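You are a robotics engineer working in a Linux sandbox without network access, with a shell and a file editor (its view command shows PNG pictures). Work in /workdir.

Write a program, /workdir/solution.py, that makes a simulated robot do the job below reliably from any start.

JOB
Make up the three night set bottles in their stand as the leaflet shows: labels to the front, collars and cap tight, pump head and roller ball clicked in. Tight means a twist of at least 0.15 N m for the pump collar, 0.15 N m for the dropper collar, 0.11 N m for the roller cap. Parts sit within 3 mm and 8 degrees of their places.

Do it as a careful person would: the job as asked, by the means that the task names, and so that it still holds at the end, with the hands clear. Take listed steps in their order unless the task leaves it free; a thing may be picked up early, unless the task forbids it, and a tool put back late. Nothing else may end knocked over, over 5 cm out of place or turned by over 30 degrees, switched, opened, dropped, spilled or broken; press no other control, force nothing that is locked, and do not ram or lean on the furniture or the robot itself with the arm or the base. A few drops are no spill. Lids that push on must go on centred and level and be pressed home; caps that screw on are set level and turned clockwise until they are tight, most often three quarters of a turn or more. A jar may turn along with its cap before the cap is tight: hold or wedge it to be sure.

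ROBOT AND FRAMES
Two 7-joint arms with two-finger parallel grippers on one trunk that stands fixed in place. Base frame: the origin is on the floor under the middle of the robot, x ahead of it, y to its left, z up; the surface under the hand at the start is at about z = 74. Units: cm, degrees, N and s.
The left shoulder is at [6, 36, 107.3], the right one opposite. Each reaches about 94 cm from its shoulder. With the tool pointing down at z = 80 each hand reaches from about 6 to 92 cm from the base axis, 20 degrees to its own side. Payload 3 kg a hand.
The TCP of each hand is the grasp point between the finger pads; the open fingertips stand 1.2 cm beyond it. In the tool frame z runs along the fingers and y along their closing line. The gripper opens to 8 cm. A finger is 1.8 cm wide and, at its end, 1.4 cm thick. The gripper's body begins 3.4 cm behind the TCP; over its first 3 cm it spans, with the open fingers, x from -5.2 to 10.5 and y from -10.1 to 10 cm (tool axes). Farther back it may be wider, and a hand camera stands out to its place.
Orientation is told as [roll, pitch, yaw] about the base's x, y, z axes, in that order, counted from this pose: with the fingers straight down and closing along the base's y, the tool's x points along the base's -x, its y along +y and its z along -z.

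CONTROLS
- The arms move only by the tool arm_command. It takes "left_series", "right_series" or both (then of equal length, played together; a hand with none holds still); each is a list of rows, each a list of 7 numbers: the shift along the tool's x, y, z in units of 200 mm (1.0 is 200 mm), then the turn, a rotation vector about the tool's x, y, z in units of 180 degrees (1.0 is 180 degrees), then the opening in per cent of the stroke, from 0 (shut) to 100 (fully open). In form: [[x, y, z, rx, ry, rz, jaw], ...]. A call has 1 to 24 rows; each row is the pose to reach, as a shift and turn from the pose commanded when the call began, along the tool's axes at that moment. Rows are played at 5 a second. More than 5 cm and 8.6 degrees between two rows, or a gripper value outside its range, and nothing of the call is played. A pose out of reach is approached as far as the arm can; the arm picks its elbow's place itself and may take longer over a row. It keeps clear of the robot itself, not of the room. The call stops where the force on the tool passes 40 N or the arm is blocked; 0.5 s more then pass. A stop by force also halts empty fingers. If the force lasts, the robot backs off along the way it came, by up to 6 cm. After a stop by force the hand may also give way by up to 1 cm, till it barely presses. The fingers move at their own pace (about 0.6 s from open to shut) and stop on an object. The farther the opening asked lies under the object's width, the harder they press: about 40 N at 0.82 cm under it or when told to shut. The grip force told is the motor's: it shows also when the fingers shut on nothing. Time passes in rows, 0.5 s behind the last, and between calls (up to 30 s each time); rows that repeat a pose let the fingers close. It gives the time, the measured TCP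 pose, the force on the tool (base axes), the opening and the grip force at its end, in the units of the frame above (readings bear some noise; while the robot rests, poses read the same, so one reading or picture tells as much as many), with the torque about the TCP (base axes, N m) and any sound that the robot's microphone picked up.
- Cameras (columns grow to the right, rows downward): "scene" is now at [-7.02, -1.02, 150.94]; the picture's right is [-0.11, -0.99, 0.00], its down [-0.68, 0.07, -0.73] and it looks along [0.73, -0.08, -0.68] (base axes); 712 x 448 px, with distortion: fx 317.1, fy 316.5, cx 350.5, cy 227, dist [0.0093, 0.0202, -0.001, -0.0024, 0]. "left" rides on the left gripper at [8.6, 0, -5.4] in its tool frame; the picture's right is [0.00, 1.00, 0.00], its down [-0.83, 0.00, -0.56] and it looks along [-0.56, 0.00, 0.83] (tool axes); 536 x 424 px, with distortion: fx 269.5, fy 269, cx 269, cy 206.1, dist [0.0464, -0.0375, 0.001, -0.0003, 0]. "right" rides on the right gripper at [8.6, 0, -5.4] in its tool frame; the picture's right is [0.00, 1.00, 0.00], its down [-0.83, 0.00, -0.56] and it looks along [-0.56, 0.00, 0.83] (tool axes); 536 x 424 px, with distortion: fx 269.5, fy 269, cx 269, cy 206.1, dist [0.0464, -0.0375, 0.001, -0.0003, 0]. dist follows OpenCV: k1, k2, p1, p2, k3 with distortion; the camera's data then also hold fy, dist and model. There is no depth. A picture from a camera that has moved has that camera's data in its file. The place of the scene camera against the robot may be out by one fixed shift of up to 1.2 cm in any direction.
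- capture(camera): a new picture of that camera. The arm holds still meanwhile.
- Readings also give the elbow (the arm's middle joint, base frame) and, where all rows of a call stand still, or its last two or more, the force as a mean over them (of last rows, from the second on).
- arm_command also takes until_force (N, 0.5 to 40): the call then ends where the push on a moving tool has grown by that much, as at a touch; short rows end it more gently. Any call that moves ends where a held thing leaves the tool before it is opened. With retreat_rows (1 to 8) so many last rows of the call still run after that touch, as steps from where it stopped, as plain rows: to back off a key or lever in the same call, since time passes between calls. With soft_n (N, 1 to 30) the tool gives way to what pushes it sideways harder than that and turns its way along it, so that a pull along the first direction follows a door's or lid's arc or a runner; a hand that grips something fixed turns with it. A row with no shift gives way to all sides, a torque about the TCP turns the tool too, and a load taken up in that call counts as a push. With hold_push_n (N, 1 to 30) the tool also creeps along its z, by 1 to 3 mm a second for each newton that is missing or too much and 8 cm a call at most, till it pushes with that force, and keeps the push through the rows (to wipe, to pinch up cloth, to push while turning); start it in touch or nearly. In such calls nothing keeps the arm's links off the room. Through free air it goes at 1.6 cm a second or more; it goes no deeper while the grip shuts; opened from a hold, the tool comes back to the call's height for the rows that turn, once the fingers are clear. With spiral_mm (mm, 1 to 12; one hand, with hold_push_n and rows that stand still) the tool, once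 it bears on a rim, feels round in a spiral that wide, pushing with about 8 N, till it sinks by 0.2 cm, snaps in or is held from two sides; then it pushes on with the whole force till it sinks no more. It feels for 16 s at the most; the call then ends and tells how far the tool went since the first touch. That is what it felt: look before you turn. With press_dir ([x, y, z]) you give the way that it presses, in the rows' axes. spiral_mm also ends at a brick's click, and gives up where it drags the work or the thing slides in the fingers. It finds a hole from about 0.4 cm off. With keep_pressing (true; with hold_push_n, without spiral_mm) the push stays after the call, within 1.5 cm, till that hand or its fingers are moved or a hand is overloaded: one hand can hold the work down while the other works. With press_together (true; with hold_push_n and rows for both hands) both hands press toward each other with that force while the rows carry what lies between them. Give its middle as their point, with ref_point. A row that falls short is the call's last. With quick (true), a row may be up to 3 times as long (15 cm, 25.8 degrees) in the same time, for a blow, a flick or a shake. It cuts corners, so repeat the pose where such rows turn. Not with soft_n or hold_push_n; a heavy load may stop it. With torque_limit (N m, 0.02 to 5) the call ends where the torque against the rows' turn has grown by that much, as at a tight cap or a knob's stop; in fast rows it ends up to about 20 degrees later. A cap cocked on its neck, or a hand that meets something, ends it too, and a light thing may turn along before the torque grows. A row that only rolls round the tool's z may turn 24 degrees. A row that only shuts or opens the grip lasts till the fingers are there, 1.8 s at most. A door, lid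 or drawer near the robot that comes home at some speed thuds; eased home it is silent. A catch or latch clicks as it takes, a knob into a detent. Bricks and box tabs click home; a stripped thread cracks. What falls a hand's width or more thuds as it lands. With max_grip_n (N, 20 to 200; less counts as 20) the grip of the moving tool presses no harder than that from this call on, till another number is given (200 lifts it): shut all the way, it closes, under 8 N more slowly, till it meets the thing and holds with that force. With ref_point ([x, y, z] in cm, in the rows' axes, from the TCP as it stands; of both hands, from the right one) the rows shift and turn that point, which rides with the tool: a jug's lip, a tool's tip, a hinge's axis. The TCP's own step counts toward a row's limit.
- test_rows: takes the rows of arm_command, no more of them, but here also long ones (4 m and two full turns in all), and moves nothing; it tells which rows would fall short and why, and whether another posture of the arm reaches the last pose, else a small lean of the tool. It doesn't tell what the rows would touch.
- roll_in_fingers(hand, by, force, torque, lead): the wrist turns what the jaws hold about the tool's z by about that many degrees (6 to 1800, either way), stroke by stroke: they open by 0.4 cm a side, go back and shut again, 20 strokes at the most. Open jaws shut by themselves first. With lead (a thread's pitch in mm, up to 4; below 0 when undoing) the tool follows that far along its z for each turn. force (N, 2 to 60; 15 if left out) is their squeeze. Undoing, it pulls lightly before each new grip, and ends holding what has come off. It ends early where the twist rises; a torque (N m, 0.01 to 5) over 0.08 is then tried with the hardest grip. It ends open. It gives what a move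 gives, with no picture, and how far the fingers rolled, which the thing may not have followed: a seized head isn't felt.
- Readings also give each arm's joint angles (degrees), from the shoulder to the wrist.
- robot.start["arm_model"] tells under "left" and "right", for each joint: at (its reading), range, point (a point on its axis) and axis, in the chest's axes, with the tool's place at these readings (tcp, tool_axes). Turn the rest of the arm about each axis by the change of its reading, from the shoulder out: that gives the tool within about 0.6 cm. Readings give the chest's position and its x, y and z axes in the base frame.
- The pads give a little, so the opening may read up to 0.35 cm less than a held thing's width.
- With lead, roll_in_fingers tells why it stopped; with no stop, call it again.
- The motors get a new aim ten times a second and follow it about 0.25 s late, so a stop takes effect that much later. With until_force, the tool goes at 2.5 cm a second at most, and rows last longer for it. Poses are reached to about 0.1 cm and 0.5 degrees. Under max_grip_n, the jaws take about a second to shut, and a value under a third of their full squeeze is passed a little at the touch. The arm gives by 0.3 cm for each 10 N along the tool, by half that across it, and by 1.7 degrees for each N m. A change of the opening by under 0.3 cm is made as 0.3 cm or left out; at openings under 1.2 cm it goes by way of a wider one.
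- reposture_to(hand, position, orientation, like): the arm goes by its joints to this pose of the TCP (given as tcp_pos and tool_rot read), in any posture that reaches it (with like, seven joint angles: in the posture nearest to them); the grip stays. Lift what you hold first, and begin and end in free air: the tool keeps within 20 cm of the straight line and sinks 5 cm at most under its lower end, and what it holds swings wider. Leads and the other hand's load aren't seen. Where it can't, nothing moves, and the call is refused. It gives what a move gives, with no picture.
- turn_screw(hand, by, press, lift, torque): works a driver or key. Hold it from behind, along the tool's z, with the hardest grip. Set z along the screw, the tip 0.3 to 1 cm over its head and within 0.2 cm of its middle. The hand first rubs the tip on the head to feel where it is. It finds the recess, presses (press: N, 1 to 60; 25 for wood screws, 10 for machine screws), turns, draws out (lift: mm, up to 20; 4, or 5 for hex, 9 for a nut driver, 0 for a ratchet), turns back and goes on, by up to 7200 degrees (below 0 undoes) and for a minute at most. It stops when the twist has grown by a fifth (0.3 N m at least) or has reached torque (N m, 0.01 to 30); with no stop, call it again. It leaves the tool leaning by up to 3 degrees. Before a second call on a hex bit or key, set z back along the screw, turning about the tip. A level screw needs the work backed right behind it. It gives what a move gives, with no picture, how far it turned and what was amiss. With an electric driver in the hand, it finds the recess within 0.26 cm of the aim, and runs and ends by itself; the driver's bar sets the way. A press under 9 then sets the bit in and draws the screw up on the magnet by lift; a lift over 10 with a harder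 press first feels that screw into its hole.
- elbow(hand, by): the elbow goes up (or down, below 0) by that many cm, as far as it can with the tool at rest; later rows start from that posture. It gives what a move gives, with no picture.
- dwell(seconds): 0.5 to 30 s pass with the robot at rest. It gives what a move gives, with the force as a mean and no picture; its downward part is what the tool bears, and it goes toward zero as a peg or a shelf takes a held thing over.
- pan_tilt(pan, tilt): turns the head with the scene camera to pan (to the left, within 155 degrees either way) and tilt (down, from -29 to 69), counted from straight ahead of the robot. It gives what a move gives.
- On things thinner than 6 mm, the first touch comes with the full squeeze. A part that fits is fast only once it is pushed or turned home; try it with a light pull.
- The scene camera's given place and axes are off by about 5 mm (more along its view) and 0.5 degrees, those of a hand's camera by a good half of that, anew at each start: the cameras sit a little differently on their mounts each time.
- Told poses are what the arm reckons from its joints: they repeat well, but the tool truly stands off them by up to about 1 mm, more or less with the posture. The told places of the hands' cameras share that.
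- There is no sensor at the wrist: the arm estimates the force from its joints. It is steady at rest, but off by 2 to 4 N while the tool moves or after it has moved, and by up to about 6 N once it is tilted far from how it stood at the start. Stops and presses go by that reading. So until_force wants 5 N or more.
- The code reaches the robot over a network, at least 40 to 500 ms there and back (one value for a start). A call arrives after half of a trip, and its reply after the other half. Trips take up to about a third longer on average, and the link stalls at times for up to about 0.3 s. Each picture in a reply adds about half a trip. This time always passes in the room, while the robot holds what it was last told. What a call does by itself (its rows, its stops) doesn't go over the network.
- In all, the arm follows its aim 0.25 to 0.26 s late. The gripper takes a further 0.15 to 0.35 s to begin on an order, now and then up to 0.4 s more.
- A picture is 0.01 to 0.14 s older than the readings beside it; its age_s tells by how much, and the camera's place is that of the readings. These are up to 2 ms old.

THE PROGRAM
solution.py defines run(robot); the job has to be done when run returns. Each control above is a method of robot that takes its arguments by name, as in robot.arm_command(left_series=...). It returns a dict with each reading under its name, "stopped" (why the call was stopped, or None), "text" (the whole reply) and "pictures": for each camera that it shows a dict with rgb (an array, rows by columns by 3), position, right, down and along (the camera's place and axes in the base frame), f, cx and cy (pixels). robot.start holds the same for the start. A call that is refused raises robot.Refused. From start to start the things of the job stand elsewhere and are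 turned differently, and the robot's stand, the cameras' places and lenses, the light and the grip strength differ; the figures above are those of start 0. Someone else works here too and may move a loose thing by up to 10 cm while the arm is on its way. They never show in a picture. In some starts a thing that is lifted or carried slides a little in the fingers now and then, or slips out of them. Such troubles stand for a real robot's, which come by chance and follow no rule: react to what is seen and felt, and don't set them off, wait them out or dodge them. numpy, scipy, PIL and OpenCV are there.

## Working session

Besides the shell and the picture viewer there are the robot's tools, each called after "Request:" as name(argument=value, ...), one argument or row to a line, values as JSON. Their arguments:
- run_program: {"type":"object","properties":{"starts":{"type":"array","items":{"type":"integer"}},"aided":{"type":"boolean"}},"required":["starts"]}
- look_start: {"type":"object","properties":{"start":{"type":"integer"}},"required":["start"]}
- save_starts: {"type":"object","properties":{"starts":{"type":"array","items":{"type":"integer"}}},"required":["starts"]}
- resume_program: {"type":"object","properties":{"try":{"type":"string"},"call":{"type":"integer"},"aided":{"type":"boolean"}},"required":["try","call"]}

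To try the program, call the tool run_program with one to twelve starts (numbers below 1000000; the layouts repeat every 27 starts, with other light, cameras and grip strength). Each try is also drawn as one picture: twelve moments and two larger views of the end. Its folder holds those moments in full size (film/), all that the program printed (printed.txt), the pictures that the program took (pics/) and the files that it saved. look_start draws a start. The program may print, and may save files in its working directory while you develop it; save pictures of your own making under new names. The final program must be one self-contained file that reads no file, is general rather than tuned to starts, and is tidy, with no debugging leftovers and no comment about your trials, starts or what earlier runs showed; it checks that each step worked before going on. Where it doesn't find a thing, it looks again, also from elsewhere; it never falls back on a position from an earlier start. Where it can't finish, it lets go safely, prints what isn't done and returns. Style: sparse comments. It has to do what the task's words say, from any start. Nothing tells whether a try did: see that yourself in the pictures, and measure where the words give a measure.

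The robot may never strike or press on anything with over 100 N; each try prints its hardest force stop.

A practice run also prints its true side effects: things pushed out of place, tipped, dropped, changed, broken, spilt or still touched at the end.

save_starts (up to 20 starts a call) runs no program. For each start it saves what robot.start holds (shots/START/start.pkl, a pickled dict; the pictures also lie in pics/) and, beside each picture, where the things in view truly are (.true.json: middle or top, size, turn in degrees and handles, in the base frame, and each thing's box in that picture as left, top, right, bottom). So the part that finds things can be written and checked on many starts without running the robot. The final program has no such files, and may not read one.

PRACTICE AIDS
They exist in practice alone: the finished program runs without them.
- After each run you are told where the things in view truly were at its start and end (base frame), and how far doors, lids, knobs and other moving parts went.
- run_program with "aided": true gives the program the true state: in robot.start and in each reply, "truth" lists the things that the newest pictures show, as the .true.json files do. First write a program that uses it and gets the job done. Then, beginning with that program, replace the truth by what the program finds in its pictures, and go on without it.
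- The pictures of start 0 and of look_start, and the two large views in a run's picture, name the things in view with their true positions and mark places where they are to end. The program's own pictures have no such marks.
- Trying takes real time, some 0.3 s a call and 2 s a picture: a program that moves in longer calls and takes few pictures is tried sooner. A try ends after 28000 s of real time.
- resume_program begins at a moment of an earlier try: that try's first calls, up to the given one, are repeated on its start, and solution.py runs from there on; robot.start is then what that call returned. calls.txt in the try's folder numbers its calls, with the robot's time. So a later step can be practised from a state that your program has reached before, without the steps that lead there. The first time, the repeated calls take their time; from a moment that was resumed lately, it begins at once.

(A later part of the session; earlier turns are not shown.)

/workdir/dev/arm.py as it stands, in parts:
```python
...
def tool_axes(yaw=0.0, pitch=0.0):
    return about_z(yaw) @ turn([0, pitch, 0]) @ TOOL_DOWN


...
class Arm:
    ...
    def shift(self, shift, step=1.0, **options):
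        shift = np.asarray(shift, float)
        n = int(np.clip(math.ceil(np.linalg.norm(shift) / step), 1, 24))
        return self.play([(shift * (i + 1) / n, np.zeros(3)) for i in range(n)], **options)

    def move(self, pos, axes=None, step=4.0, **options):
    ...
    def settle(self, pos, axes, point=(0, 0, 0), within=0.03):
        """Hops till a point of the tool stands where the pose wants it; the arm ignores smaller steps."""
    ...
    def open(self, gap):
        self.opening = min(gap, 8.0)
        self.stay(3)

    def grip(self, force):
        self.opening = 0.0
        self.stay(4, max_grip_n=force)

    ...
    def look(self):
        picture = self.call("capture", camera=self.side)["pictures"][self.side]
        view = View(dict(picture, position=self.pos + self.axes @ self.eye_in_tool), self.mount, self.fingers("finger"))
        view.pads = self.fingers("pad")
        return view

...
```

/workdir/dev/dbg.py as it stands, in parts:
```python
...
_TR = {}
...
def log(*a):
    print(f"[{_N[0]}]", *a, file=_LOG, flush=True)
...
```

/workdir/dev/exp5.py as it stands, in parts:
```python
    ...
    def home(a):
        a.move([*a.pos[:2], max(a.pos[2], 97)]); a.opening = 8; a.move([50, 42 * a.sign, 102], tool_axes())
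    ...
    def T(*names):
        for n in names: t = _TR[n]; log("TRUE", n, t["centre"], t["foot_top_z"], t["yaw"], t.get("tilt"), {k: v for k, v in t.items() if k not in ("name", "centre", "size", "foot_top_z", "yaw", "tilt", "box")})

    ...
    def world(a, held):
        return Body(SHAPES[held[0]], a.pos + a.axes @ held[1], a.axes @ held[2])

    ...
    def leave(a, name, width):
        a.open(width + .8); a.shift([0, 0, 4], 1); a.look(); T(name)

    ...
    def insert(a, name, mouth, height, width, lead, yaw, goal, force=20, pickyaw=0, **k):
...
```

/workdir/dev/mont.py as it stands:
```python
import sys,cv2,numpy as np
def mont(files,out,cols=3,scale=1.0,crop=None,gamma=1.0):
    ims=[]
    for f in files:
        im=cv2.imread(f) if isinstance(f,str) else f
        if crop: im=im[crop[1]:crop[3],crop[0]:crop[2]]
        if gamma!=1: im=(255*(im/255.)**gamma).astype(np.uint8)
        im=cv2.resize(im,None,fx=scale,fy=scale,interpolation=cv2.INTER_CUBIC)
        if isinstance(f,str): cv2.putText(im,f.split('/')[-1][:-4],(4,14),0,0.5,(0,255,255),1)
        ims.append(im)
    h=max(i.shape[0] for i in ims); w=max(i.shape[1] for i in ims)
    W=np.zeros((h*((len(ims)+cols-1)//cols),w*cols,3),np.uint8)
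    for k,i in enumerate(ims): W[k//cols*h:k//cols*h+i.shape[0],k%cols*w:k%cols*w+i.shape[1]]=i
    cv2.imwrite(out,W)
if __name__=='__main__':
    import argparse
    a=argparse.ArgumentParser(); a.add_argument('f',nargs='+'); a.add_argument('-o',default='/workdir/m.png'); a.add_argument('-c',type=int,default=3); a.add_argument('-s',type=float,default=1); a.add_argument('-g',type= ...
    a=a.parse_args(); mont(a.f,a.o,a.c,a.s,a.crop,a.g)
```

```bash
cd /workdir; cat dev/arm.py dev/calib.py dev/dbg.py
```

```text
class Trouble(Exception):
    pass


def tool_axes(yaw=0.0, pitch=0.0):
    return about_z(yaw) @ turn([0, pitch, 0]) @ TOOL_DOWN


def rotvec(matrix):
    return Rotation.from_matrix(matrix).as_rotvec(degrees=True)


class Arm:
    def __init__(self, robot, readings, side):
        self.robot, self.readings, self.side = robot, readings, side
        self.sign = 1 if side == "left" else -1
        self.opening = 8.0
        self.mount = np.zeros(6)
        picture = robot.start["pictures"].get(side)
        self.eye_in_tool = (picture["position"] - self.pos) @ self.axes if picture else np.array([8.6, 0, -5.4])

    pos = property(lambda self: np.array(self.readings[self.side + "_tcp_pos"], float))
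    force = property(lambda self: np.array(self.readings[self.side + "_ft_force"], float))
    gap = property(lambda self: self.readings[self.side + "_finger_gap"])

    @property
    def axes(self):
        return Rotation.from_euler("xyz", self.readings[self.side + "_tool_rot"], degrees=True).as_matrix() @ TOOL_DOWN

    @property
    def yaw(self):
        return self.wrist_yaw(self.pos, self.axes)

    def middle_yaw(self, pos):
        return math.degrees(math.atan2(pos[1] - 36 * self.sign, pos[0] - 6)) - 45 * self.sign

    def wrist_yaw(self, pos, axes):
        """The tool's yaw, counted the way round that the wrist can get there."""
        middle = self.middle_yaw(pos)
        return middle + wrap(math.degrees(math.atan2(-axes[0, 1], axes[1, 1])) - middle)

    def call(self, control, **arguments):
        reply = getattr(self.robot, control)(**arguments)
        self.readings.update(reply)
        return reply

    def play(self, steps, **options):
        """Plays (shift, turn) steps given in base axes, counted from the present pose."""
        axes = self.axes
        rows = [[*map(float, np.asarray(shift) @ axes / 20), *map(float, np.asarray(spin) @ axes / 180),
                 float(np.clip(self.opening / 0.08, 0, 100))] for shift, spin in steps]
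        return self.call("arm_command", **{self.side + "_series": rows}, **options)

    def stay(self, rows=2, **options):
        return self.play([(np.zeros(3), np.zeros(3))] * rows, **options)

    def shift(self, shift, step=1.0, **options):
        shift = np.asarray(shift, float)
        n = int(np.clip(math.ceil(np.linalg.norm(shift) / step), 1, 24))
        return self.play([(shift * (i + 1) / n, np.zeros(3)) for i in range(n)], **options)

    def move(self, pos, axes=None, step=4.0, **options):
        pos = np.asarray(pos, float)
        axes = self.axes if axes is None else axes
        shift, spin = pos - self.pos, rotvec(axes @ self.axes.T)
        swing = self.wrist_yaw(pos, axes) - self.yaw
        n = math.ceil(max(np.linalg.norm(shift) / step, max(np.linalg.norm(spin), abs(swing)) / 7.5) * 1.3 + 0.01)
        if n > 24:
            self.move(self.pos + shift / 2, about_z(swing / 2) @ self.axes, step, **options)
            return self.move(pos, axes, step, **options)
        t = np.arange(1, n + 1) / n
        t = t - 0.3 * np.sin(2 * np.pi * t) / (2 * np.pi)
        reply = self.play([(shift * k, spin * k) for k in t], **options)
        if reply["stopped"] and not options:
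            raise Trouble(f"the {self.side} arm was stopped: {reply['stopped']}")
        return reply

    def settle(self, pos, axes, point=(0, 0, 0), within=0.03):
        """Hops till a point of the tool stands where the pose wants it; the arm ignores smaller steps."""
        goal = pos + axes @ point
        for attempt in range(8):
            miss, spin = goal - self.pos - self.axes @ point, rotvec(axes @ self.axes.T)
            askew = np.linalg.norm(spin) > 0.5 and attempt < 3
            if np.linalg.norm(miss[:2]) < within + 0.003 * attempt and abs(miss[2]) < 0.12 and not askew:
                break
            spin = spin * askew
            shift = miss * (0.7 if np.linalg.norm(miss) < 0.15 else 1) - np.cross(np.radians(spin), self.axes @ point)
            self.play([(shift + 0.25 * UP, spin + UP * askew), (shift, spin)])

    def open(self, gap):
        self.opening = min(gap, 8.0)
        self.stay(3)

    def grip(self, force):
        self.opening = 0.0
        self.stay(4, max_grip_n=force)

    def fingers(self, shape):
        return [Body(SHAPES[shape], self.pos + self.axes[:, 1] * k * self.gap / 2, self.axes * (1, k, 1)) for k in (1, -1)]

    def look(self):
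        picture = self.call("capture", camera=self.side)["pictures"][self.side]
        view = View(dict(picture, position=self.pos + self.axes @ self.eye_in_tool), self.mount, self.fingers("finger"))
        view.pads = self.fingers("pad")
        return view

    def look_at(self, point, distance, yaw=0.0, pitch=0.0):
        axes = tool_axes(yaw, pitch)
        self.move(point - axes @ (np.array([-0.45, 0, 0.893]) * distance + self.eye_in_tool), axes)
        return self.look()


def snap(body, views, spans, step, turns=((0, 0, 0),), others=(), frame=np.eye(3), pivot=(0, 0, 0)):
    """Moves the body to the best of a grid of shifts and turns, given in the frame's axes."""
    point, shifts, best = body.world(pivot), grid(spans, step) @ frame.T, (-1, None, None)
    pixel = np.linalg.norm(point - views[0].eye) / views[0].focal[0]
    blur = float(np.clip(round(step / pixel) / 2, 1, 4))
    for spin in turns:
        axes = turn(frame @ spin) @ body.axes
        trial = Body(body.shape, point - axes @ pivot, axes)
        scores = scores_at([(view, trial) for view in views], shifts, blur, [o for o in others if o is not body])
        if scores.max() > best[0]:
            best = scores.max(), trial.pos + shifts[scores.argmax()], axes
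    score, body.pos, body.axes = best
    return score


def spins(span, step):
    return [(0, 0, angle) for angle in np.arange(-span, span + 1e-6, step)]


def calibrate_on_pads(arm, view):
    """Finds where the camera really sits from the open fingers in its picture."""
    bare = view.bare()
    bare.mount(np.zeros(6))
    shifts = grid((0.9, 0.9, 1.1), 0.06)
    scores = scores_at([(bare, pad) for pad in view.pads], -shifts @ bare.axes, 1.0)
    start = np.r_[shifts[scores.argmax()], 0, 0, 0]
    x, share = adjust(lambda x: bare.mount(start + np.r_[x, 0, 0, 0]), [0.3] * 3, [(bare, pad) for pad in view.pads], (), (3, 2, 2, 1.5))
    arm.mount = start + np.r_[x, 0, 0, 0]
    view.mount(arm.mount)
    return share


def calibrate_on_stand(arm, views, stand, others=()):
    """Refines the camera's mount and the stand's pose together, from views round the stand."""
    bare = [view.bare() for view in views]
    pos, axes, start = stand.pos.copy(), stand.axes.copy(), arm.mount.copy()

    def place(x):
        for view in views + bare:
            view.mount(start + x[:6])
        stand.pos, stand.axes = pos + x[6:9], about_z(x[9]) @ axes

    pairs = [(view, stand) for view in views] + [(view, pad) for view in bare for pad in view.pads]
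    x, share = adjust(place, [0.3] * 3 + [0.4] * 3 + [0.5] * 3 + [3], pairs, others, (6, 4, 4, 3, 3, 2, 2, 1.5))
    arm.mount = start + x[:6]
    return share


import pickle as _pk
np.set_printoptions(suppress=True, linewidth=200, precision=3)
_LOG = open("log.txt", "w")
_N = [0]
_TR = {}
NAMES={'bottle stand':'stand','dropper pipette':'pipette'}
def log(*a):
    print(f"[{_N[0]}]", *a, file=_LOG, flush=True)
_call = Arm.call
def _dcall(self, control, **k):
    r = _call(self, control, **k); _N[0] += 1
    t = r.get("truth")
    if t:
        for x in (t if isinstance(t, list) else t["things"]): _TR[NAMES.get(x["name"], x["name"])] = x
    opts = {a: b for a, b in k.items() if not a.endswith("_series")}
    extra = [l for l in r["text"].split("\n") if not l.startswith(("t:", "left_", "right_", "chest", "head pan", "left joints", "right joints", "pictures"))]
    if control != "capture":
        log(f"  {r['t']:.0f}s {self.side[0]} {control[:4]}{len(k.get(self.side + '_series', []))} {opts or ''} p{self.pos} r{r[self.side + '_tool_rot']} F{r[self.side + '_ft_force']} Tz{r[self.side + '_ft_torque'][2]} g{self.gap}/{r[self.side + '_grasp_force']}", *extra)
    else:
        p = r["pictures"][k["camera"]]
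        _pk.dump((dict(p, rgb=cv2.imencode(".png", p["rgb"])[1]), {a: b for a, b in self.readings.items() if a not in ("pictures", "text", "arm_model")}, self.side, self.mount, self.eye_in_tool), open(f"v{_N[0]:04d}.pkl", "wb"))
        log("  capture", k["camera"])
    return r
Arm.call = _dcall
def truth_body(name):
    t = _TR[name]; p = np.array(t["centre"], float); p[2] = t["foot_top_z"][0]; R = about_z(t["yaw"])
    if name == "pump head": p += R @ [0, .75, 0]
    p[2] += {"pump stem": 7.8, "pipette": 6.0, "roller ball": .8}.get(name, 0)
    return Body(SHAPES[name], p, R)
def seed_truth(robot):
    t = robot.start.get("truth") or []
    for x in (t if isinstance(t, list) else t["things"]): _TR[NAMES.get(x["name"], x["name"])] = x
def guard(f):
    def run(robot):
        try: f(robot)
        except Exception as e:
            import traceback; log(traceback.format_exc()); print("CRASH", repr(e)[:200])
    return run
```

```bash
cd /workdir; cat dev/exp5.py; cat dev/sl.sh dev/lv.py; ls runs
```

```text
TR0 = {'stand': {'name': 'bottle stand', 'centre': [72.9, 4.2, 75.4], 'size': [20.0, 7.6, 2.8], 'yaw': -94.0, 'tilt': 0, 'foot_top_z': [74.0, 76.8], 'box': [18, 232, 171, 285]}, 'lotion bottle': {'name': 'lotion bottle', 'centre': [76.0, 34.5, 79.4], 'size': [3.8, 3.8, 10.0], 'yaw': -76.0, 'tilt': 0, 'foot_top_z': [74.4, 84.4], 'box': [279, 258, 311, 326]}, 'serum bottle': {'name': 'serum bottle', 'centre': [77.2, -14.7, 78.4], 'size': [3.2, 3.2, 8.0], 'yaw': -104.0, 'tilt': 0, 'foot_top_z': [74.4, 82.4], 'box': [-22, 265, 14, 314]}, 'eye gel bottle': {'name': 'eye gel bottle', 'centre': [76.0, 24.0, 78.0], 'size': [2.6, 2.6, 7.2], 'yaw': -102.0, 'tilt': 0, 'foot_top_z': [74.4, 81.6], 'box': [216, 262, 238, 307]}, 'pump stem': {'name': 'pump stem', 'centre': [76.5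, 41.0, 79.8], 'size': [2.3, 2.3, 10.4], 'yaw': -90.0, 'tilt': 0, 'foot_top_z': [74.6, 85.0], 'box': [333, 306, 349, 329]}, 'pipette': {'name': 'dropper pipette', 'centre': [79.5, -31.5, 79.2], 'size': [1.7, 1.7, 9.2], 'yaw': -84.0, 'tilt': 0, 'foot_top_z': [74.6, 83.8]}, 'pump collar': {'name': 'pump collar', 'centre': [69.0, 37.0, 75.3], 'size': [3.2, 3.2, 1.8], 'yaw': -90.0, 'tilt': 0, 'foot_top_z': [74.4, 76.2], 'box': [299, 227, 322, 250]}, 'pump head': {'name': 'pump head', 'centre': [69.2, 27.8, 75.3], 'size': [1.8, 3.3, 1.8], 'yaw': -20.0, 'tilt': 0, 'foot_top_z': [74.4, 76.2], 'box': [239, 233, 260, 249]}, 'dropper collar': {'name': 'dropper collar', 'centre': [70.6, -18.9, 75.3], 'size': [2.6, 2.6, 1.8], 'yaw': -84.0, 'tilt': 0, 'foot_top_z': [74.4, 76.2]}, 'roller ball': {'name': 'roller ball', 'centre': [72.6, -32.3, 75.7], 'size': [1.5, 1.5, 2.2], 'yaw': -84.0, 'tilt': 0, 'foot_top_z': [74.6, 76.8]}, 'roller cap': {'name': 'roller cap', 'centre': [75.2, -24.5, 76.0], 'size': [2.4, 2.4, 3.2], 'yaw': -84.0, 'tilt': 0, 'foot_top_z': [74.4, 77.6]}, 'left serum tray': {'name': 'left serum tray', 'centre': [73.0, 31.5, 78.2], 'size': [27.0, 16.0, 8.4], 'yaw': -90.0, 'tilt': 0, 'foot_top_z': [74.0, 82.4], 'box': [181, 213, 368, 310]}, 'right serum tray': {'name': 'right serum tray', 'centre': [75.0, -22.5, 77.3], 'size': [27.0, 16.0, 6.6], 'yaw': -84.0, 'tilt': 0, 'foot_top_z': [74.0, 80.6], 'box': [-23, 219, 48, 298]}}
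EYES = np.array([8.61, -0.00999999999999801, -5.349999999999994]), np.array([8.629999999999995, 0.14000000000000057, -5.430000000000007])


@guard
def run(robot):
    seed_truth(robot)
    readings = dict(robot.start)
    L, R = Arm(robot, readings, "left"), Arm(robot, readings, "right")
    def home(a):
        a.move([*a.pos[:2], max(a.pos[2], 97)]); a.opening = 8; a.move([50, 42 * a.sign, 102], tool_axes())
    _TR.update(TR0); seed_truth(robot)
    R.mount = np.array([-0.238, -0.24, 0.147, -0.035, -0.379, 0.246]); L.mount = np.array([0.023, 0.031, -0.457, 0.149, 0.103, -0.105])
    L.eye_in_tool, R.eye_in_tool = EYES
    stand = {R: Body(SHAPES["stand"], [72.921, 4.227, 73.98], about_z(-94.236)), L: Body(SHAPES["stand"], [72.92, 4.178, 74.012], about_z(-94.346))}
    level = {R: -.02, L: .012}
    placed = {n: Body(SHAPES[n], stand[L].world((v[0], 0, .8)), stand[L].axes) for n, v in BOTTLES.items()}
    def T(*names):
        for n in names: t = _TR[n]; log("TRUE", n, t["centre"], t["foot_top_z"], t["yaw"], t.get("tilt"), {k: v for k, v in t.items() if k not in ("name", "centre", "size", "foot_top_z", "yaw", "tilt", "box")})

    def views(a, c, yaw, floor):
        d = max(16, (floor - c[2] + 5.4) / .893)
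        a.move([*a.pos[:2], max(a.pos[2], 95)])
        return [a.look_at(c, d, yaw + (60 if yaw < -5 else -60)), a.look_at(c, d, yaw)]

    def pick(a, name, height, yaw, width, force, rnd=True):
        b = truth_body(name); b.pos[2] += level[a]
        a.opening = 8
        others = []
        if name in ("pump stem", "pipette", "roller ball"):
            t = Shape(); t.rods.append((0, 0, {"pump stem": .95, "pipette": .8, "roller ball": .95}[name], -9, -.02)); others = [Body(t, b.pos, np.eye(3))]
        vs = views(a, b.world((0, 0, height)), yaw, 89.5)
        p0 = b.pos.copy()
        snap(b, vs, (.5, .5, 0), .05, others=others)
        sh = fit(b, vs, (.3, .3, .05), 0, 0 if rnd else 3, others, reaches=(3, 2, 2, 1.5))
        log("PICK", name, "share", sh, b.pos, "d", b.pos - p0, b.yaw)
        axes = tool_axes(yaw if rnd else yaw + wrap(b.yaw - _TR[name]["yaw"])); p = b.world((0, 0, height))
        a.opening = width + 1.4
        a.move([p[0], p[1], a.pos[2]], axes); a.move(p + UP * .3, axes, 2.5); a.settle(p, axes, within=.06)
        a.grip(force)
        hp, ha = (b.pos - a.pos) @ a.axes, a.axes.T @ b.axes
        log("grasp", hp); hp[1] = 0
        a.shift([0, 0, 2], .5); a.move([*p[:2], 97], step=3)
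        return name, hp, ha

    def world(a, held):
        return Body(SHAPES[held[0]], a.pos + a.axes @ held[1], a.axes @ held[2])

    def in_hand(a, held, v):
        name, hp, ha = held
        h = world(a, held); pivot = -hp @ ha
        sc = snap(h, [v], (.12, 0, (-.3, 1.5)), .06, [(0, k, 0) for k in (-6, -3, 0, 3, 6)], frame=a.axes, pivot=pivot)
        sh = fit(h, [v], (.1, .03, .2), (.3, 3), .3, frame=a.axes, pivot=pivot, reaches=(3, 2, 2, 1.5))
        hp2, ha2 = (h.pos - a.pos) @ a.axes, a.axes.T @ h.axes
        d = a.axes.T @ (h.world(pivot) - a.pos)
        log("HELD", name, "moved", d, rotvec(ha2 @ ha.T).round(1), "score", round(sc, 2), round(sh, 2), "gap", a.gap)
        return (name, hp2, ha2) if abs(d[2]) > .3 else held

    def hover(a, held, pos, yaw, lead, lift=.25):
        def goal():
            w = world(a, held)
            A = about_z(yaw) @ about_z(-w.yaw) @ w.axes
            A = about_z(yaw) @ held[2].T
            return pos - A @ (held[1] + held[2] @ lead), A
        P, A = goal()
        a.move([P[0], P[1], max(a.pos[2], P[2] + 3)], A, 3); a.move(P + UP * 2.5, A, 2)
        held = in_hand(a, held, a.look())
        P, A = goal(); P = P + UP * lift
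        a.move(P + UP * .25, A, 1); a.settle(P, A, held[1] + held[2] @ lead)
        log("hover miss", world(a, held).world(lead) - pos)
        return held

    def measure(a, name, yaw, floor=93):
        b = placed[name]; s = stand[a]; H = BOTTLES[name][5]
        a.opening = 8
        vs = views(a, b.world((0, 0, H - 1)), yaw, floor)
        b.pos = s.world((BOTTLES[name][0], 0, POCKET_FLOOR)); b.axes = s.axes.copy()
        sh = fit(b, vs, (.05, .05, .1), 1, 1, [s] + list(placed.values()), reaches=(4, 3, 2, 2, 1.5))
        log("BOTTLE", name, (b.pos - s.pos) @ s.axes, "mouth", (b.world((0, 0, H)) - s.pos) @ s.axes, sh); T(name)
        return b.world((0, 0, H))

    def down(a, held, goal_z, push=8, spiral=3):
        left = lambda: world(a, held).pos[2] - goal_z
        if left() > 2.5: a.shift([0, 0, 1.5 - left()], .3, until_force=6)
        r = a.shift([0, 0, -min(left() + .4, 2.4)], .1, until_force=6); log("DOWN", held[0], "left", round(left(), 2))
        if not r["stopped"]: r = a.shift([0, 0, -max(left(), 0) - .4], .1, until_force=6); log("DOWN", held[0], "left", round(left(), 2))
        if left() > .25:
            a.look(); T(held[0])
            a.stay(2, hold_push_n=push, spiral_mm=spiral); log("SPIRAL", held[0], "left", round(left(), 2))
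            r = a.shift([0, 0, -min(max(left(), 0) + .4, 2.4)], .1, until_force=6); log("DOWN", held[0], "left", round(left(), 2))
        a.look(); T(held[0])

    def leave(a, name, width):
        a.open(width + .8); a.shift([0, 0, 4], 1); a.look(); T(name)

    def put_bottle(a, name, yaw_off, depth):
        at, half, sh, neck, bore, H, _ = BOTTLES[name]
        held = pick(a, name, sh - depth, _TR[name]["yaw"] + 90 + yaw_off, 2 * half, 30, False)
        s = stand[a]
        held = hover(a, held, s.world((at, 0, STAND_TOP)), s.yaw, np.zeros(3))
        down(a, held, s.pos[2] + POCKET_FLOOR); leave(a, name, 2 * half)
        placed[name] = world(a, held)

    def insert(a, name, mouth, height, width, lead, yaw, goal, force=20, pickyaw=0, **k):
        for _ in range(3):
            try: held = pick(a, name, height, pickyaw, width, force, name != "pump head"); break
            except Trouble as e: log("SLIP", e); a.open(8); a.look(); T(name)
        w = world(a, held)
        held = hover(a, held, mouth, w.yaw + yaw - a.yaw if name != "pump head" else yaw, np.array([0, 0, -lead]))
        down(a, held, goal, **k)
        return held

    def roll(a, name, by, torque, n=3):
        for i in range(n):
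            r = a.call("roll_in_fingers", hand=a.side, by=by, force=15, torque=torque, lead=3); a.opening = a.gap; a.look(); T(name)
            if "stopped:" in r["text"]: break

    a = L; sy = stand[a].yaw + 90; mouth = stand[a].world((-6.4, 0, 10.82)); a.opening = 0
    a.shift([0, 0, .5]); a.settle(np.array([73.47, 10.55, 87.5]), a.axes); a.grip(40)
    A = tool_axes(sy); S = stand[a]
    a.move([*a.pos[:2], 96], A, 1)
    for tag, local, top in (("stand", (3.2, 0), 76.8), ("serum", (0, 0), 82.8), ("gel", (6.0, 0), 82.0)):
        P = S.world((*local, 0)); P[2] = top + 9.24 + .4
        a.move([*P[:2], 96], A); a.move(P, A, 2); a.settle(P, A)
        for k in range(4):
            r = a.shift([0, 0, -2.2], .1, until_force=8); a.look(); t = _TR["pump stem"]
            log("POKE", tag, a.pos, bool(r["stopped"]), t["centre"], t["foot_top_z"], t["tilt"], t["yaw"])
            if r["stopped"]: break
        a.move([*a.pos[:2], 96], A, 1)
    a.opening = 0
    c = S.world((-6.4, 0, 10.8))
    for d in (9, 14):
        A = tool_axes(180, 0); a.move(c + np.array([-8.6 + 0.5, 0, 0]) + UP * (d + 4), A); a.look()
#!/bin/bash
# short log
grep -E "^\[[0-9]+\] [A-Zgh]|roll0|spiral|hold_push|torque_limit|sound|click|Error|reach|${2:-zzzz}" /workdir/runs/$1*/log.txt | sed -E 's/ +/ /g; s/the commanded pose.*//; s/the force on the tool changed by as much as was asked/F/; s/ \{\}$//; s/\((left|right) hand\)//' | cut -c1-260
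import sys,pickle,glob,numpy as np,cv2
from mont import mont
def loadv(run,n):
    p,st,side,mount,eye=pickle.load(open(f'{run}/v{n:04d}.pkl','rb')); p['rgb']=cv2.imdecode(p['rgb'],1); return p,st,side,mount,eye
if __name__=='__main__':
    import argparse
    a=argparse.ArgumentParser(); a.add_argument('run'); a.add_argument('n',nargs='+',type=int); a.add_argument('-c',type=int,default=4); a.add_argument('-s',type=float,default=1.5); a.add_argument('-g',type=float,default=.65); a.add_argument('--crop',type=int,nargs=4,default=[130,40,410,330]); a.add_argument('-o',default='/workdir/m.png')
    a=a.parse_args(); run=glob.glob('/workdir/runs/'+a.run+'*')[0]; ims=[]
    for n in a.n:
        im=cv2.rotate(loadv(run,n)[0]['rgb'][...,::-1],cv2.ROTATE_180)[a.crop[1]:a.crop[3],a.crop[0]:a.crop[2]].copy(); cv2.putText(im,str(n),(3,12),0,.4,(0,255,255)); ims.append(im)
    mont(ims,a.o,a.c,a.s,gamma=a.g)
002_start1
004_start22
005_start12
006_start12
007_start16
007_start19
007_start20
007_start26
008_start16
009_start16
010_start16
011_start13
011_start20
011_start3
012_start3
013_start3
014_start3
015_start3
016_start3
017_start13
018_start3
019_start3
020_start3
```

```bash
cd /workdir; cat dev/exp3.py; ls runs/020*; ls shots/3
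```

```text
def run(robot):
    seed_truth(robot)
    readings = dict(robot.start)
    L, R = Arm(robot, readings, "left"), Arm(robot, readings, "right")
    def home(a):
        a.move([*a.pos[:2], max(a.pos[2], 97)]); a.opening = 8; a.move([50, 42 * a.sign, 102], tool_axes())
    home(L); home(R)
    stand, level = {}, {}
    for a in (R, L):
        s = stand[a] = truth_body("stand"); top = s.world((0, 0, STAND_TOP))
        v = a.look_at(top, 26); sp = calibrate_on_pads(a, v); snap(s, [v], (1, 1, 0), .1, spins(2, 1))
        vs = [v, a.look_at(top, 20, -75 * a.sign), a.look_at(top, 20, 40 * a.sign, -15)]
        sh = calibrate_on_stand(a, vs, s); log("CALIB", a.side, a.mount, sp, sh, s.pos, s.yaw)
        level[a] = s.pos[2] - 74; home(a)
    placed = {}
    def T(*names):
        for n in names: t = _TR[n]; log("TRUE", n, t["centre"], t["foot_top_z"], t["yaw"], t.get("tilt"), {k: v for k, v in t.items() if k not in ("name", "centre", "size", "foot_top_z", "yaw", "tilt", "box")})

    def views(a, c, yaw, floor):
        d = max(16, (floor - c[2] + 5.4) / .893)
        a.move([*a.pos[:2], max(a.pos[2], 95)])
        return [a.look_at(c, d, yaw + (60 if yaw < -5 else -60)), a.look_at(c, d, yaw)]

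    def pick(a, name, height, yaw, width, force, rnd=True):
        b = truth_body(name); b.pos[2] += level[a]
        a.opening = 8
        others = []
        if name in ("pump stem", "pipette", "roller ball"):
            t = Shape(); t.rods.append((0, 0, {"pump stem": .95, "pipette": .8, "roller ball": .95}[name], -9, -.02)); others = [Body(t, b.pos, np.eye(3))]
        vs = views(a, b.world((0, 0, height)), yaw, 89.5)
        p0 = b.pos.copy()
        snap(b, vs, (.5, .5, 0), .05, others=others)
        sh = fit(b, vs, (.3, .3, .05), 0, 0 if rnd else 3, others, reaches=(3, 2, 2, 1.5))
        log("PICK", name, "share", sh, b.pos, "d", b.pos - p0, b.yaw)
        axes = tool_axes(yaw if rnd else yaw + wrap(b.yaw - _TR[name]["yaw"])); p = b.world((0, 0, height))
        a.opening = width + 1.4
        a.move([p[0], p[1], a.pos[2]], axes); a.move(p + UP * .3, axes, 2.5); a.settle(p, axes, within=.06)
        a.grip(force)
        hp, ha = (b.pos - a.pos) @ a.axes, a.axes.T @ b.axes
        log("grasp", hp); hp[1] = 0
        a.shift([0, 0, 2], .5); a.move([*p[:2], 97], step=3)
        return name, hp, ha

    def world(a, held):
        return Body(SHAPES[held[0]], a.pos + a.axes @ held[1], a.axes @ held[2])

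    def in_hand(a, held, v):
        name, hp, ha = held
        h = world(a, held); pivot = -hp @ ha
        sc = snap(h, [v], (.12, 0, (-.3, 1.5)), .06, [(0, k, 0) for k in (-6, -3, 0, 3, 6)], frame=a.axes, pivot=pivot)
        sh = fit(h, [v], (.1, .03, .2), (.3, 3), .3, frame=a.axes, pivot=pivot, reaches=(3, 2, 2, 1.5))
        hp2, ha2 = (h.pos - a.pos) @ a.axes, a.axes.T @ h.axes
        d = a.axes.T @ (h.world(pivot) - a.pos)
        log("HELD", name, "moved", d, rotvec(ha2 @ ha.T).round(1), "score", round(sc, 2), round(sh, 2), "gap", a.gap)
        return (name, hp2, ha2) if abs(d[2]) > .3 else held

    def hover(a, held, pos, yaw, lead, lift=.25):
        def goal():
            w = world(a, held)
            A = about_z(yaw) @ about_z(-w.yaw) @ w.axes
            A = about_z(yaw) @ held[2].T
            return pos - A @ (held[1] + held[2] @ lead), A
        P, A = goal()
        a.move([P[0], P[1], max(a.pos[2], P[2] + 3)], A, 3); a.move(P + UP * 2.5, A, 2)
        held = in_hand(a, held, a.look())
        P, A = goal(); P = P + UP * lift
        a.move(P + UP * .25, A, 1); a.settle(P, A, held[1] + held[2] @ lead)
        log("hover miss", world(a, held).world(lead) - pos)
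        return held

    def measure(a, name, yaw, floor=93):
        b = placed[name]; s = stand[a]; H = BOTTLES[name][5]
        a.opening = 8
        vs = views(a, b.world((0, 0, H - 1)), yaw, floor)
        b.pos = s.world((BOTTLES[name][0], 0, POCKET_FLOOR)); b.axes = s.axes.copy()
        sh = fit(b, vs, (.05, .05, .1), 1, 1, [s] + list(placed.values()), reaches=(4, 3, 2, 2, 1.5))
        log("BOTTLE", name, (b.pos - s.pos) @ s.axes, "mouth", (b.world((0, 0, H)) - s.pos) @ s.axes, sh); T(name)
        return b.world((0, 0, H))

    def down(a, held, goal_z, push=8, spiral=3):
        left = lambda: world(a, held).pos[2] - goal_z
        if left() > 2.5: a.shift([0, 0, 1.5 - left()], .3, until_force=6)
        r = a.shift([0, 0, -min(left() + .4, 2.4)], .1, until_force=6); log("DOWN", held[0], "left", round(left(), 2))
        if not r["stopped"]: r = a.shift([0, 0, -max(left(), 0) - .4], .1, until_force=6); log("DOWN", held[0], "left", round(left(), 2))
        if left() > .25:
            a.look(); T(held[0])
            a.stay(2, hold_push_n=push, spiral_mm=spiral); log("SPIRAL", held[0], "left", round(left(), 2))
            r = a.shift([0, 0, -min(max(left(), 0) + .4, 2.4)], .1, until_force=6); log("DOWN", held[0], "left", round(left(), 2))
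        a.look(); T(held[0])

    def leave(a, name, width):
        a.open(width + .8); a.shift([0, 0, 4], 1); a.look(); T(name)

    def put_bottle(a, name, yaw_off, depth):
        at, half, sh, neck, bore, H, _ = BOTTLES[name]
        held = pick(a, name, sh - depth, _TR[name]["yaw"] + 90 + yaw_off, 2 * half, 30, False)
        s = stand[a]
        held = hover(a, held, s.world((at, 0, STAND_TOP)), s.yaw, np.zeros(3))
        down(a, held, s.pos[2] + POCKET_FLOOR); leave(a, name, 2 * half)
        placed[name] = world(a, held)

    def insert(a, name, mouth, height, width, lead, yaw, goal, force=20, pickyaw=0, **k):
        held = pick(a, name, height, pickyaw, width, force, name != "pump head")
        w = world(a, held)
        held = hover(a, held, mouth, w.yaw + yaw - a.yaw if name != "pump head" else yaw, np.array([0, 0, -lead]))
        down(a, held, goal, **k)
        return held

    def roll(a, name, by, torque, n=3):
        for i in range(n):
            r = a.call("roll_in_fingers", hand=a.side, by=by, force=15, torque=torque, lead=3); a.opening = a.gap; a.look(); T(name)
            if "stopped:" in r["text"]: break

    put_bottle(L, "lotion bottle", 0, 1.4); home(L)
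    put_bottle(R, "serum bottle", 90, .7); home(R)
    put_bottle(L, "eye gel bottle", 0, .8)
    a = L; sy = stand[a].yaw + 90
    mouth = measure(a, "lotion bottle", sy)
    held = insert(a, "pump stem", mouth, 1.5, 1.2, 7.8, sy, mouth[2], push=12); leave(a, "pump stem", 1.2)
    held = insert(a, "pump collar", mouth + UP * 2.6, 1.75, 3.2, 0, sy, mouth[2] - .9)
    roll(a, "pump collar", 720, .2); leave(a, "pump collar", 3.6)
    held = insert(a, "pump head", mouth + UP * 2.6, 1.5, 1.8, 0, stand[a].yaw, mouth[2] + 1.5, force=40, pickyaw=_TR["pump head"]["yaw"] + 90, push=10, spiral=2)
    for f in (15, 25, 35):
        r = a.shift([0, 0, -1.5], .1, until_force=f); a.look(); T("pump head", "pump stem")
        if "click" in r["text"]: break
    leave(a, "pump head", 1.8); home(L)
    a = R; sy = stand[a].yaw + 180
    mouth = measure(a, "serum bottle", sy, 95)
    held = insert(a, "pipette", mouth, 1.7, 1.2, 6.0, sy, mouth[2], push=12); leave(a, "pipette", 1.2)
    held = insert(a, "dropper collar", mouth + UP * 3.2, 2.1, 2.6, 0, sy + 50, mouth[2] - .9)
    for i in range(12):
        z0 = a.pos[2]
        r = a.play([(UP * -.3 * (k + 1) * 4 / 360, UP * -4 * (k + 1)) for k in range(24)], torque_limit=.3); st = r["stopped"]
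        a.look(); T("dropper collar")
        if st: break
        a.open(3.4); a.move(a.pos, tool_axes(sy + 50)); a.grip(20)
    leave(a, "dropper collar", 2.6)
    sy -= 90
    mouth = measure(a, "eye gel bottle", sy, 95)
    held = insert(a, "roller ball", mouth, 1.32, 1.5, .8, sy, mouth[2] + .3, force=40, push=10, spiral=2)
    for f in (15, 25, 35):
        r = a.shift([0, 0, -1.2], .1, until_force=f); a.look(); T("roller ball")
        if "click" in r["text"]: break
    leave(a, "roller ball", 1.5)
    held = insert(a, "roller cap", mouth + UP * 1.3, 3.0, 2.4, 0, sy, mouth[2] - .9)
    roll(a, "roller cap", 720, .15); leave(a, "roller cap", 2.8)
    a.move([*a.pos[:2], 97]); a.look_at(stand[a].world((0, 0, 8)), 24); home(R)
calls.txt
film
film.png
log.txt
pics
printed.txt
solution.py
v0008.pkl
v0014.pkl
v0016.pkl
v0018.pkl
v0020.pkl
v0027.pkl
v0029.pkl
v0031.pkl
v0035.pkl
v0037.pkl
pics
start.pkl
```

```bash
cd /workdir; grep -h POKE runs/01[6-9]*/log.txt runs/020*/log.txt | cut -c1-200 | head -70; tail -20 runs/020*/printed.txt; sed -n '/a = L; sy/,$p' runs/019*/solution.py
```

```text
[7] POKE 0 0 [73.49 10.52 87.26] True [73.5, 10.5, 83.1] [77.9, 88.3] 0 bottle [73.4, 10.5, 79.8] 0
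[11] POKE 0.14 0.07 [73.47 10.47 87.24] True [73.5, 10.5, 83.1] [77.9, 88.3] 1 bottle [73.4, 10.5, 79.8] 0
[15] POKE 0.01 0.15 [73.49 10.45 87.24] True [73.5, 10.5, 83.1] [77.9, 88.3] 1 bottle [73.4, 10.6, 79.8] 0
[24] POKE -0.12 0.08 [73.59 10.48 87.25] True [73.5, 10.5, 83.1] [77.9, 88.4] 2 bottle [73.4, 10.5, 79.8] 0
[29] POKE -0.14 -0.07 [73.58 10.57 87.24] True [73.4, 10.5, 83.1] [77.9, 88.4] 2 bottle [73.3, 10.5, 79.8] 0
[36] POKE -0.01 -0.15 [73.48 10.66 87.25] True [73.5, 10.5, 83.1] [77.9, 88.4] 2 bottle [73.4, 10.5, 79.8] 0
[42] POKE 0.12 -0.08 [73.45 10.59 87.25] True [73.5, 10.5, 83.1] [77.9, 88.4] 1 bottle [73.4, 10.5, 79.8] 0
[53] POKE 0.19 0.23 [73.44 10.44 87.21] True [73.5, 10.6, 83.1] [77.8, 88.4] 3 bottle [73.4, 10.6, 79.8] 0
[58] POKE -0.11 0.28 [73.59 10.36 87.23] True [73.5, 10.5, 83.1] [77.8, 88.4] 3 bottle [73.4, 10.6, 79.8] 0
[66] POKE -0.3 0.04 [73.66 10.54 87.24] True [73.5, 10.6, 83.1] [77.9, 88.4] 2 bottle [73.4, 10.6, 79.8] 0
[73] POKE -0.19 -0.23 [73.61 10.69 87.24] True [73.5, 10.5, 83.1] [77.9, 88.4] 3 bottle [73.4, 10.5, 79.8] 0
[77] POKE 0.11 -0.28 [73.43 10.7  87.23] True [73.5, 10.5, 83.1] [77.9, 88.4] 3 bottle [73.4, 10.5, 79.8] 0
[82] POKE 0.3 -0.04 [73.35 10.55 87.25] True [73.5, 10.6, 83.1] [77.9, 88.4] 2 bottle [73.4, 10.5, 79.8] 0
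[86] POKE -0.04 0.55 [73.6  10.2  87.26] True [73.5, 10.5, 83.2] [77.9, 88.4] 4 bottle [73.4, 10.6, 79.8] 1
[91] POKE -0.5 0.24 [73.8  10.39 87.25] True [73.6, 10.5, 83.1] [77.8, 88.4] 4 bottle [73.4, 10.5, 79.8] 1
[95] POKE -0.45 -0.31 [73.76 10.75 87.24] True [73.6, 10.5, 83.1] [77.9, 88.4] 4 bottle [73.4, 10.5, 79.8] 1
[102] POKE 0.04 -0.55 [73.49 10.88 87.23] True [73.5, 10.6, 83.1] [77.9, 88.4] 4 bottle [73.4, 10.5, 79.8] 0
[106] POKE 0.5 -0.24 [73.14 10.71 87.3 ] True [73.3, 10.6, 83.2] [77.9, 88.5] 3 bottle [73.4, 10.5, 79.8] 1
[111] POKE 0.45 0.31 [73.33 10.41 87.23] True [73.4, 10.6, 83.1] [77.9, 88.4] 3 bottle [73.4, 10.6, 79.8] 1
[8] POKE 0.46 0 [73.93 10.5  92.74] False [73.9, 10.5, 88.6] depth 1.4 0 bottle [73.4, 10.6, 79.8] 0
[10] POKE 0.46 0 [73.92 10.52 91.15] False [73.9, 10.5, 87.0] depth 3.0 0 bottle [73.4, 10.5, 79.8] 0
[12] POKE 0.46 0 [73.88 10.5  89.55] False [73.8, 10.5, 85.4] depth 4.6 0 bottle [73.5, 10.5, 79.8] 1
[20] POKE -0.46 0 [73.01 10.58 92.75] False [73.0, 10.6, 88.6] depth 1.4 0 bottle [73.4, 10.5, 79.8] 0
[22] POKE -0.46 0 [73.05 10.63 91.92] True [73.1, 10.6, 87.8] depth 2.2 1 bottle [73.4, 10.5, 79.8] 1
[29] POKE 0 0.46 [73.47 11.   92.72] False [73.5, 11.0, 88.6] depth 1.4 1 bottle [73.4, 10.6, 79.8] 0
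[31] POKE 0 0.46 [73.43 10.97 91.14] False [73.4, 10.9, 87.0] depth 3.0 1 bottle [73.4, 10.6, 79.8] 0
[33] POKE 0 0.46 [73.4  10.99 89.54] False [73.4, 11.0, 85.4] depth 4.6 1 bottle [73.4, 10.6, 79.8] 0
[38] POKE 0 -0.46 [73.47 10.06 92.73] False [73.5, 10.1, 88.6] depth 1.4 0 bottle [73.4, 10.6, 79.8] 0
[40] POKE 0 -0.46 [73.47 10.03 92.42] True [73.5, 10.0, 88.3] depth 1.7 0 bottle [73.4, 10.6, 79.8] 0
[49] POKE 0.32 0.32 [73.75 10.9  92.73] False [73.7, 10.9, 88.6] depth 1.4 0 bottle [73.4, 10.6, 79.8] 0
[51] POKE 0.32 0.32 [73.74 10.84 91.13] False [73.7, 10.9, 87.0] depth 3.0 0 bottle [73.5, 10.6, 79.8] 1
[53] POKE 0.32 0.32 [73.76 10.81 90.64] True [73.7, 10.8, 86.5] depth 3.5 0 bottle [73.5, 10.6, 79.8] 1
[57] POKE -0.32 -0.32 [73.1  10.21 92.91] True [73.1, 10.2, 88.8] depth 1.2 0 bottle [73.4, 10.6, 79.8] 0
[8] POKE stand [72.68  0.99 86.12] True [72.7, 1.0, 82.0] [76.8, 87.2] 0 -76.0
[14] POKE serum [72.99  4.14 90.24] False [72.9, 4.1, 86.1] [80.9, 91.3] 1 -76.0
[16] POKE serum [72.95  4.2  88.03] False [72.9, 4.2, 83.9] [78.7, 89.1] 1 -76.0
[18] POKE serum [72.98  4.18 85.9 ] False [72.9, 4.2, 81.8] [76.6, 87.0] 1 -76.0
[20] POKE serum [73.02  4.19 84.54] True [72.9, 4.2, 80.4] [75.2, 85.6] 1 -76.0
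[27] POKE gel [72.43 -1.79 89.42] False [72.4, -1.8, 85.3] [80.1, 90.5] 1 -82.0
[29] POKE gel [72.45 -1.77 87.24] False [72.4, -1.8, 83.1] [77.9, 88.3] 1 -82.0
[31] POKE gel [72.47 -1.81 86.25] True [72.4, -1.8, 82.1] [76.9, 87.3] 0 -82.0
    a = L; sy = stand[a].yaw + 90; mouth = stand[a].world((-6.4, 0, 10.82)); a.opening = 0
    a.shift([0, 0, .5]); a.settle(np.array([73.47, 10.55, 87.5]), a.axes); a.grip(40)
    done = lambda: _TR["pump stem"]["foot_top_z"][0] < 77.3
    A = tool_axes(sy); P = np.array([73.41, 10.56, 87.5]); a.settle(P, A); a.grip(80)
    a.play([(np.array([-.3, .08, -2.5]) * (i + 1) / 24, np.array([0, .6, 0]) * (i + 1) / 24) for i in range(24)]); a.look(); T("pump stem", "lotion bottle")
    a.stay(5); a.look(); T("pump stem")
    if not done():
        a.shift([-.3, .08, -2.6], 1.3); a.look(); T("pump stem", "lotion bottle")
    leave(a, "pump stem", 1.2)
    if not done():
        held = insert(a, "pump collar", mouth + UP * 3.5, 1.75, 3.2, 0, sy + 80, mouth[2] - .4, force=40)
        for f in (10, 20, 28):
            a.play([(np.zeros(3), UP * -10 * (i + 1)) for i in range(24)], hold_push_n=f, torque_limit=.4); a.look(); T("pump collar", "pump stem", "lotion bottle")
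            a.open(4.2); a.move(a.pos, tool_axes(sy + 80)); a.grip(40)
        leave(a, "pump collar", 3.2)
```

```bash
cd /workdir/dev; python3 lv.py 020 8 14 16 18 27 29 31 -c 4 -s 2.2 --crop 190 120 350 330; cat off.py mont.py
```

```text
# offline loader of program parts
import pickle,glob,os,sys,time
exec(''.join(open('/workdir/dev/'+f).read() for f in PARTS))
from lv import loadv
from mont import mont
np.set_printoptions(suppress=True,linewidth=200,precision=3)
class FakeArm(Arm):
    def __init__(s,st,side,mount=None,eye=(8.6,0,-5.4)): s.readings=st; s.side=side; s.sign=1 if side=='left' else -1; s.mount=np.zeros(6) if mount is None else mount; s.eye_in_tool=np.array(eye)
    def call(s,c,**k): return {'pictures':{s.side:s.pic}}
def getview(run,n,mount=None):
    run=glob.glob('/workdir/runs/'+run+'*')[0]
    p,st,side,m,eye=loadv(run,n); a=FakeArm(st,side,m if mount is None else mount,eye); a.pic=p; v=a.look(); v.arm=a; return v
def oldview(f,side,mount=None):
    p,tr,st=pickle.load(open(f,'rb')); st['truth']=tr; a=FakeArm(st,side,mount); a.pic=p; v=a.look(); v.arm=a; return v
NAMES={'bottle stand':'stand','dropper pipette':'pipette'}
def truths(st):
    t=st['truth']; out={}
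    for x in (t if isinstance(t,list) else t['things']):
        n=NAMES.get(x['name'],x['name']); p=np.array(x['centre'],float); p[2]=x['foot_top_z'][0]; R=about_z(x['yaw'])
        if n=='pump head': p+=R@[0,.75,0]
        p[2]+={'pump stem':7.8,'pipette':6.0,'roller ball':.8}.get(n,0); out[n]=Body(SHAPES.get(n),p,R)
    return out
def draw(view,bodies,others=(),scale=3,crop=None,gamma=.7):
    im=(255*(view.rgb[...,::-1]/255.)**gamma).astype(np.uint8)
    im=cv2.resize(im,None,fx=scale,fy=scale,interpolation=cv2.INTER_CUBIC); allp=[np.zeros((0,2))]
    for b in bodies:
        i,px,n=view.edges_of(b,others); allp.append(px)
        for q in px: cv2.circle(im,tuple(np.round(((q+.5)*scale-.5)*8).astype(int)),6,(0,255,255),-1,cv2.LINE_AA,3)
    if crop:
        a=np.vstack(allp); c=(a.min(0)+a.max(0))/2 if len(a) else view.size/2
        x,y=np.clip(c-np.array(crop)/2,0,view.size-crop).astype(int)
        im=im[y*scale:(y+crop[1])*scale,x*scale:(x+crop[0])*scale]
    return cv2.rotate(im,cv2.ROTATE_180)
import sys,cv2,numpy as np
def mont(files,out,cols=3,scale=1.0,crop=None,gamma=1.0):
    ims=[]
    for f in files:
        im=cv2.imread(f) if isinstance(f,str) else f
        if crop: im=im[crop[1]:crop[3],crop[0]:crop[2]]
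        if gamma!=1: im=(255*(im/255.)**gamma).astype(np.uint8)
        im=cv2.resize(im,None,fx=scale,fy=scale,interpolation=cv2.INTER_CUBIC)
        if isinstance(f,str): cv2.putText(im,f.split('/')[-1][:-4],(4,14),0,0.5,(0,255,255),1)
        ims.append(im)
    h=max(i.shape[0] for i in ims); w=max(i.shape[1] for i in ims)
    W=np.zeros((h*((len(ims)+cols-1)//cols),w*cols,3),np.uint8)
    for k,i in enumerate(ims): W[k//cols*h:k//cols*h+i.shape[0],k%cols*w:k%cols*w+i.shape[1]]=i
    cv2.imwrite(out,W)
if __name__=='__main__':
    import argparse
    a=argparse.ArgumentParser(); a.add_argument('f',nargs='+'); a.add_argument('-o',default='/workdir/m.png'); a.add_argument('-c',type=int,default=3); a.add_argument('-s',type=float,default=1); a.add_argument('-g',type=float,default=1); a.add_argument('--crop',type=int,nargs=4)
    a=a.parse_args(); mont(a.f,a.o,a.c,a.s,a.crop,a.g)
```

View /workdir/m.png

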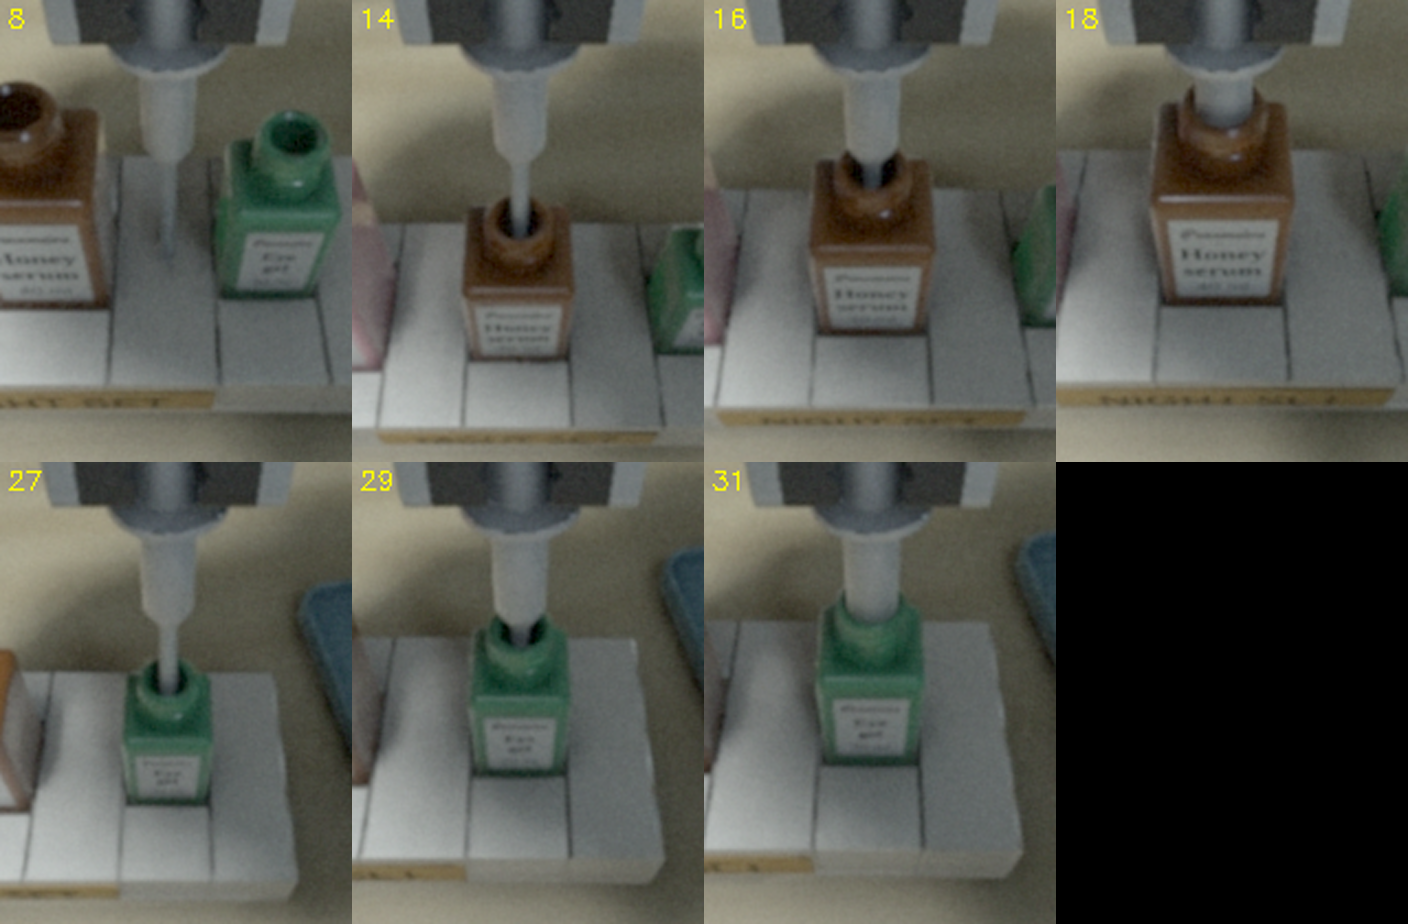

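```bash
cd /workdir/dev; python3 - <<'E'
s=open('exp5.py').read()
head=s[:s.index('    a = L; sy = stand[a].yaw + 90; mouth')]
open('head5.py','w').write(head)
open('exp7.py','w').write(head+'''    a = L; sy = stand[a].yaw + 90; mouth = stand[a].world((-6.4, 0, 10.82)); a.opening = 0
    a.shift([0, 0, .5]); a.settle(np.array([73.47, 10.55, 87.5]), a.axes); a.grip(40)
    A = tool_axes(sy); S = stand[a]
    def poke(a, tag, name, P, A, depth, f=8, look=True):
        a.move(P, A, 2); a.settle(P, A)
        n = math.ceil(depth / 2.3)
        for k in range(n):
            r = a.shift([0, 0, -depth / n], .1, until_force=f)
            if r["stopped"]: break
        if look: a.look()
        t = _TR[name]; b = _TR["lotion bottle"]
        log("POKE", tag, a.pos, bool(r["stopped"]), t["centre"], t["foot_top_z"], t["tilt"], "bottle", b["centre"], b["tilt"])
    C = np.array([73.42, 10.55, 87.6])
    for d in [(0, 0)] + [(r * math.cos(k), r * math.sin(k)) for r, n in ((.07, 6), (.14, 10), (.21, 8)) for k in np.arange(n) * 2 * np.pi / n]:
        poke(a, np.round(d, 2), "pump stem", C + (*d, 0), A, 1.0, look=False)
        if a.pos[2] < 86.9: log("IN!"); a.look(); T("pump stem"); return
        a.shift([0, 0, .6])
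    a.move([*C[:2], 96], A, 1)
    for d in ((0, .96), (0, -.96), (.96, 0)):
        a.move([*(C[:2] + d), 96], A)
        poke(a, ("rim", d), "pump stem", np.array([*(C[:2] + d), 95.6]), A, 2.2); a.move([*a.pos[:2], 96], A, 1)
    P = S.world((0, 0, 0)); P[2] = 82.8 + 9.24 + .4
    a.move([*P[:2], 96], A); poke(a, "serum", "pump stem", P, A, 8.4); leave(a, "pump stem", 1.2); home(L)
    a = R; sy = stand[a].yaw + 180
    held = insert(a, "pipette", stand[a].world((6.0, 0, 8.0)), 1.7, 1.2, 6.0, sy, 82.0, force=30, spiral=1); leave(a, "pipette", 1.2); home(R)
''')
E
./build.sh core.py shapes.py arm.py calib.py dbg.py exp7.py
```

```text
(no output)
```

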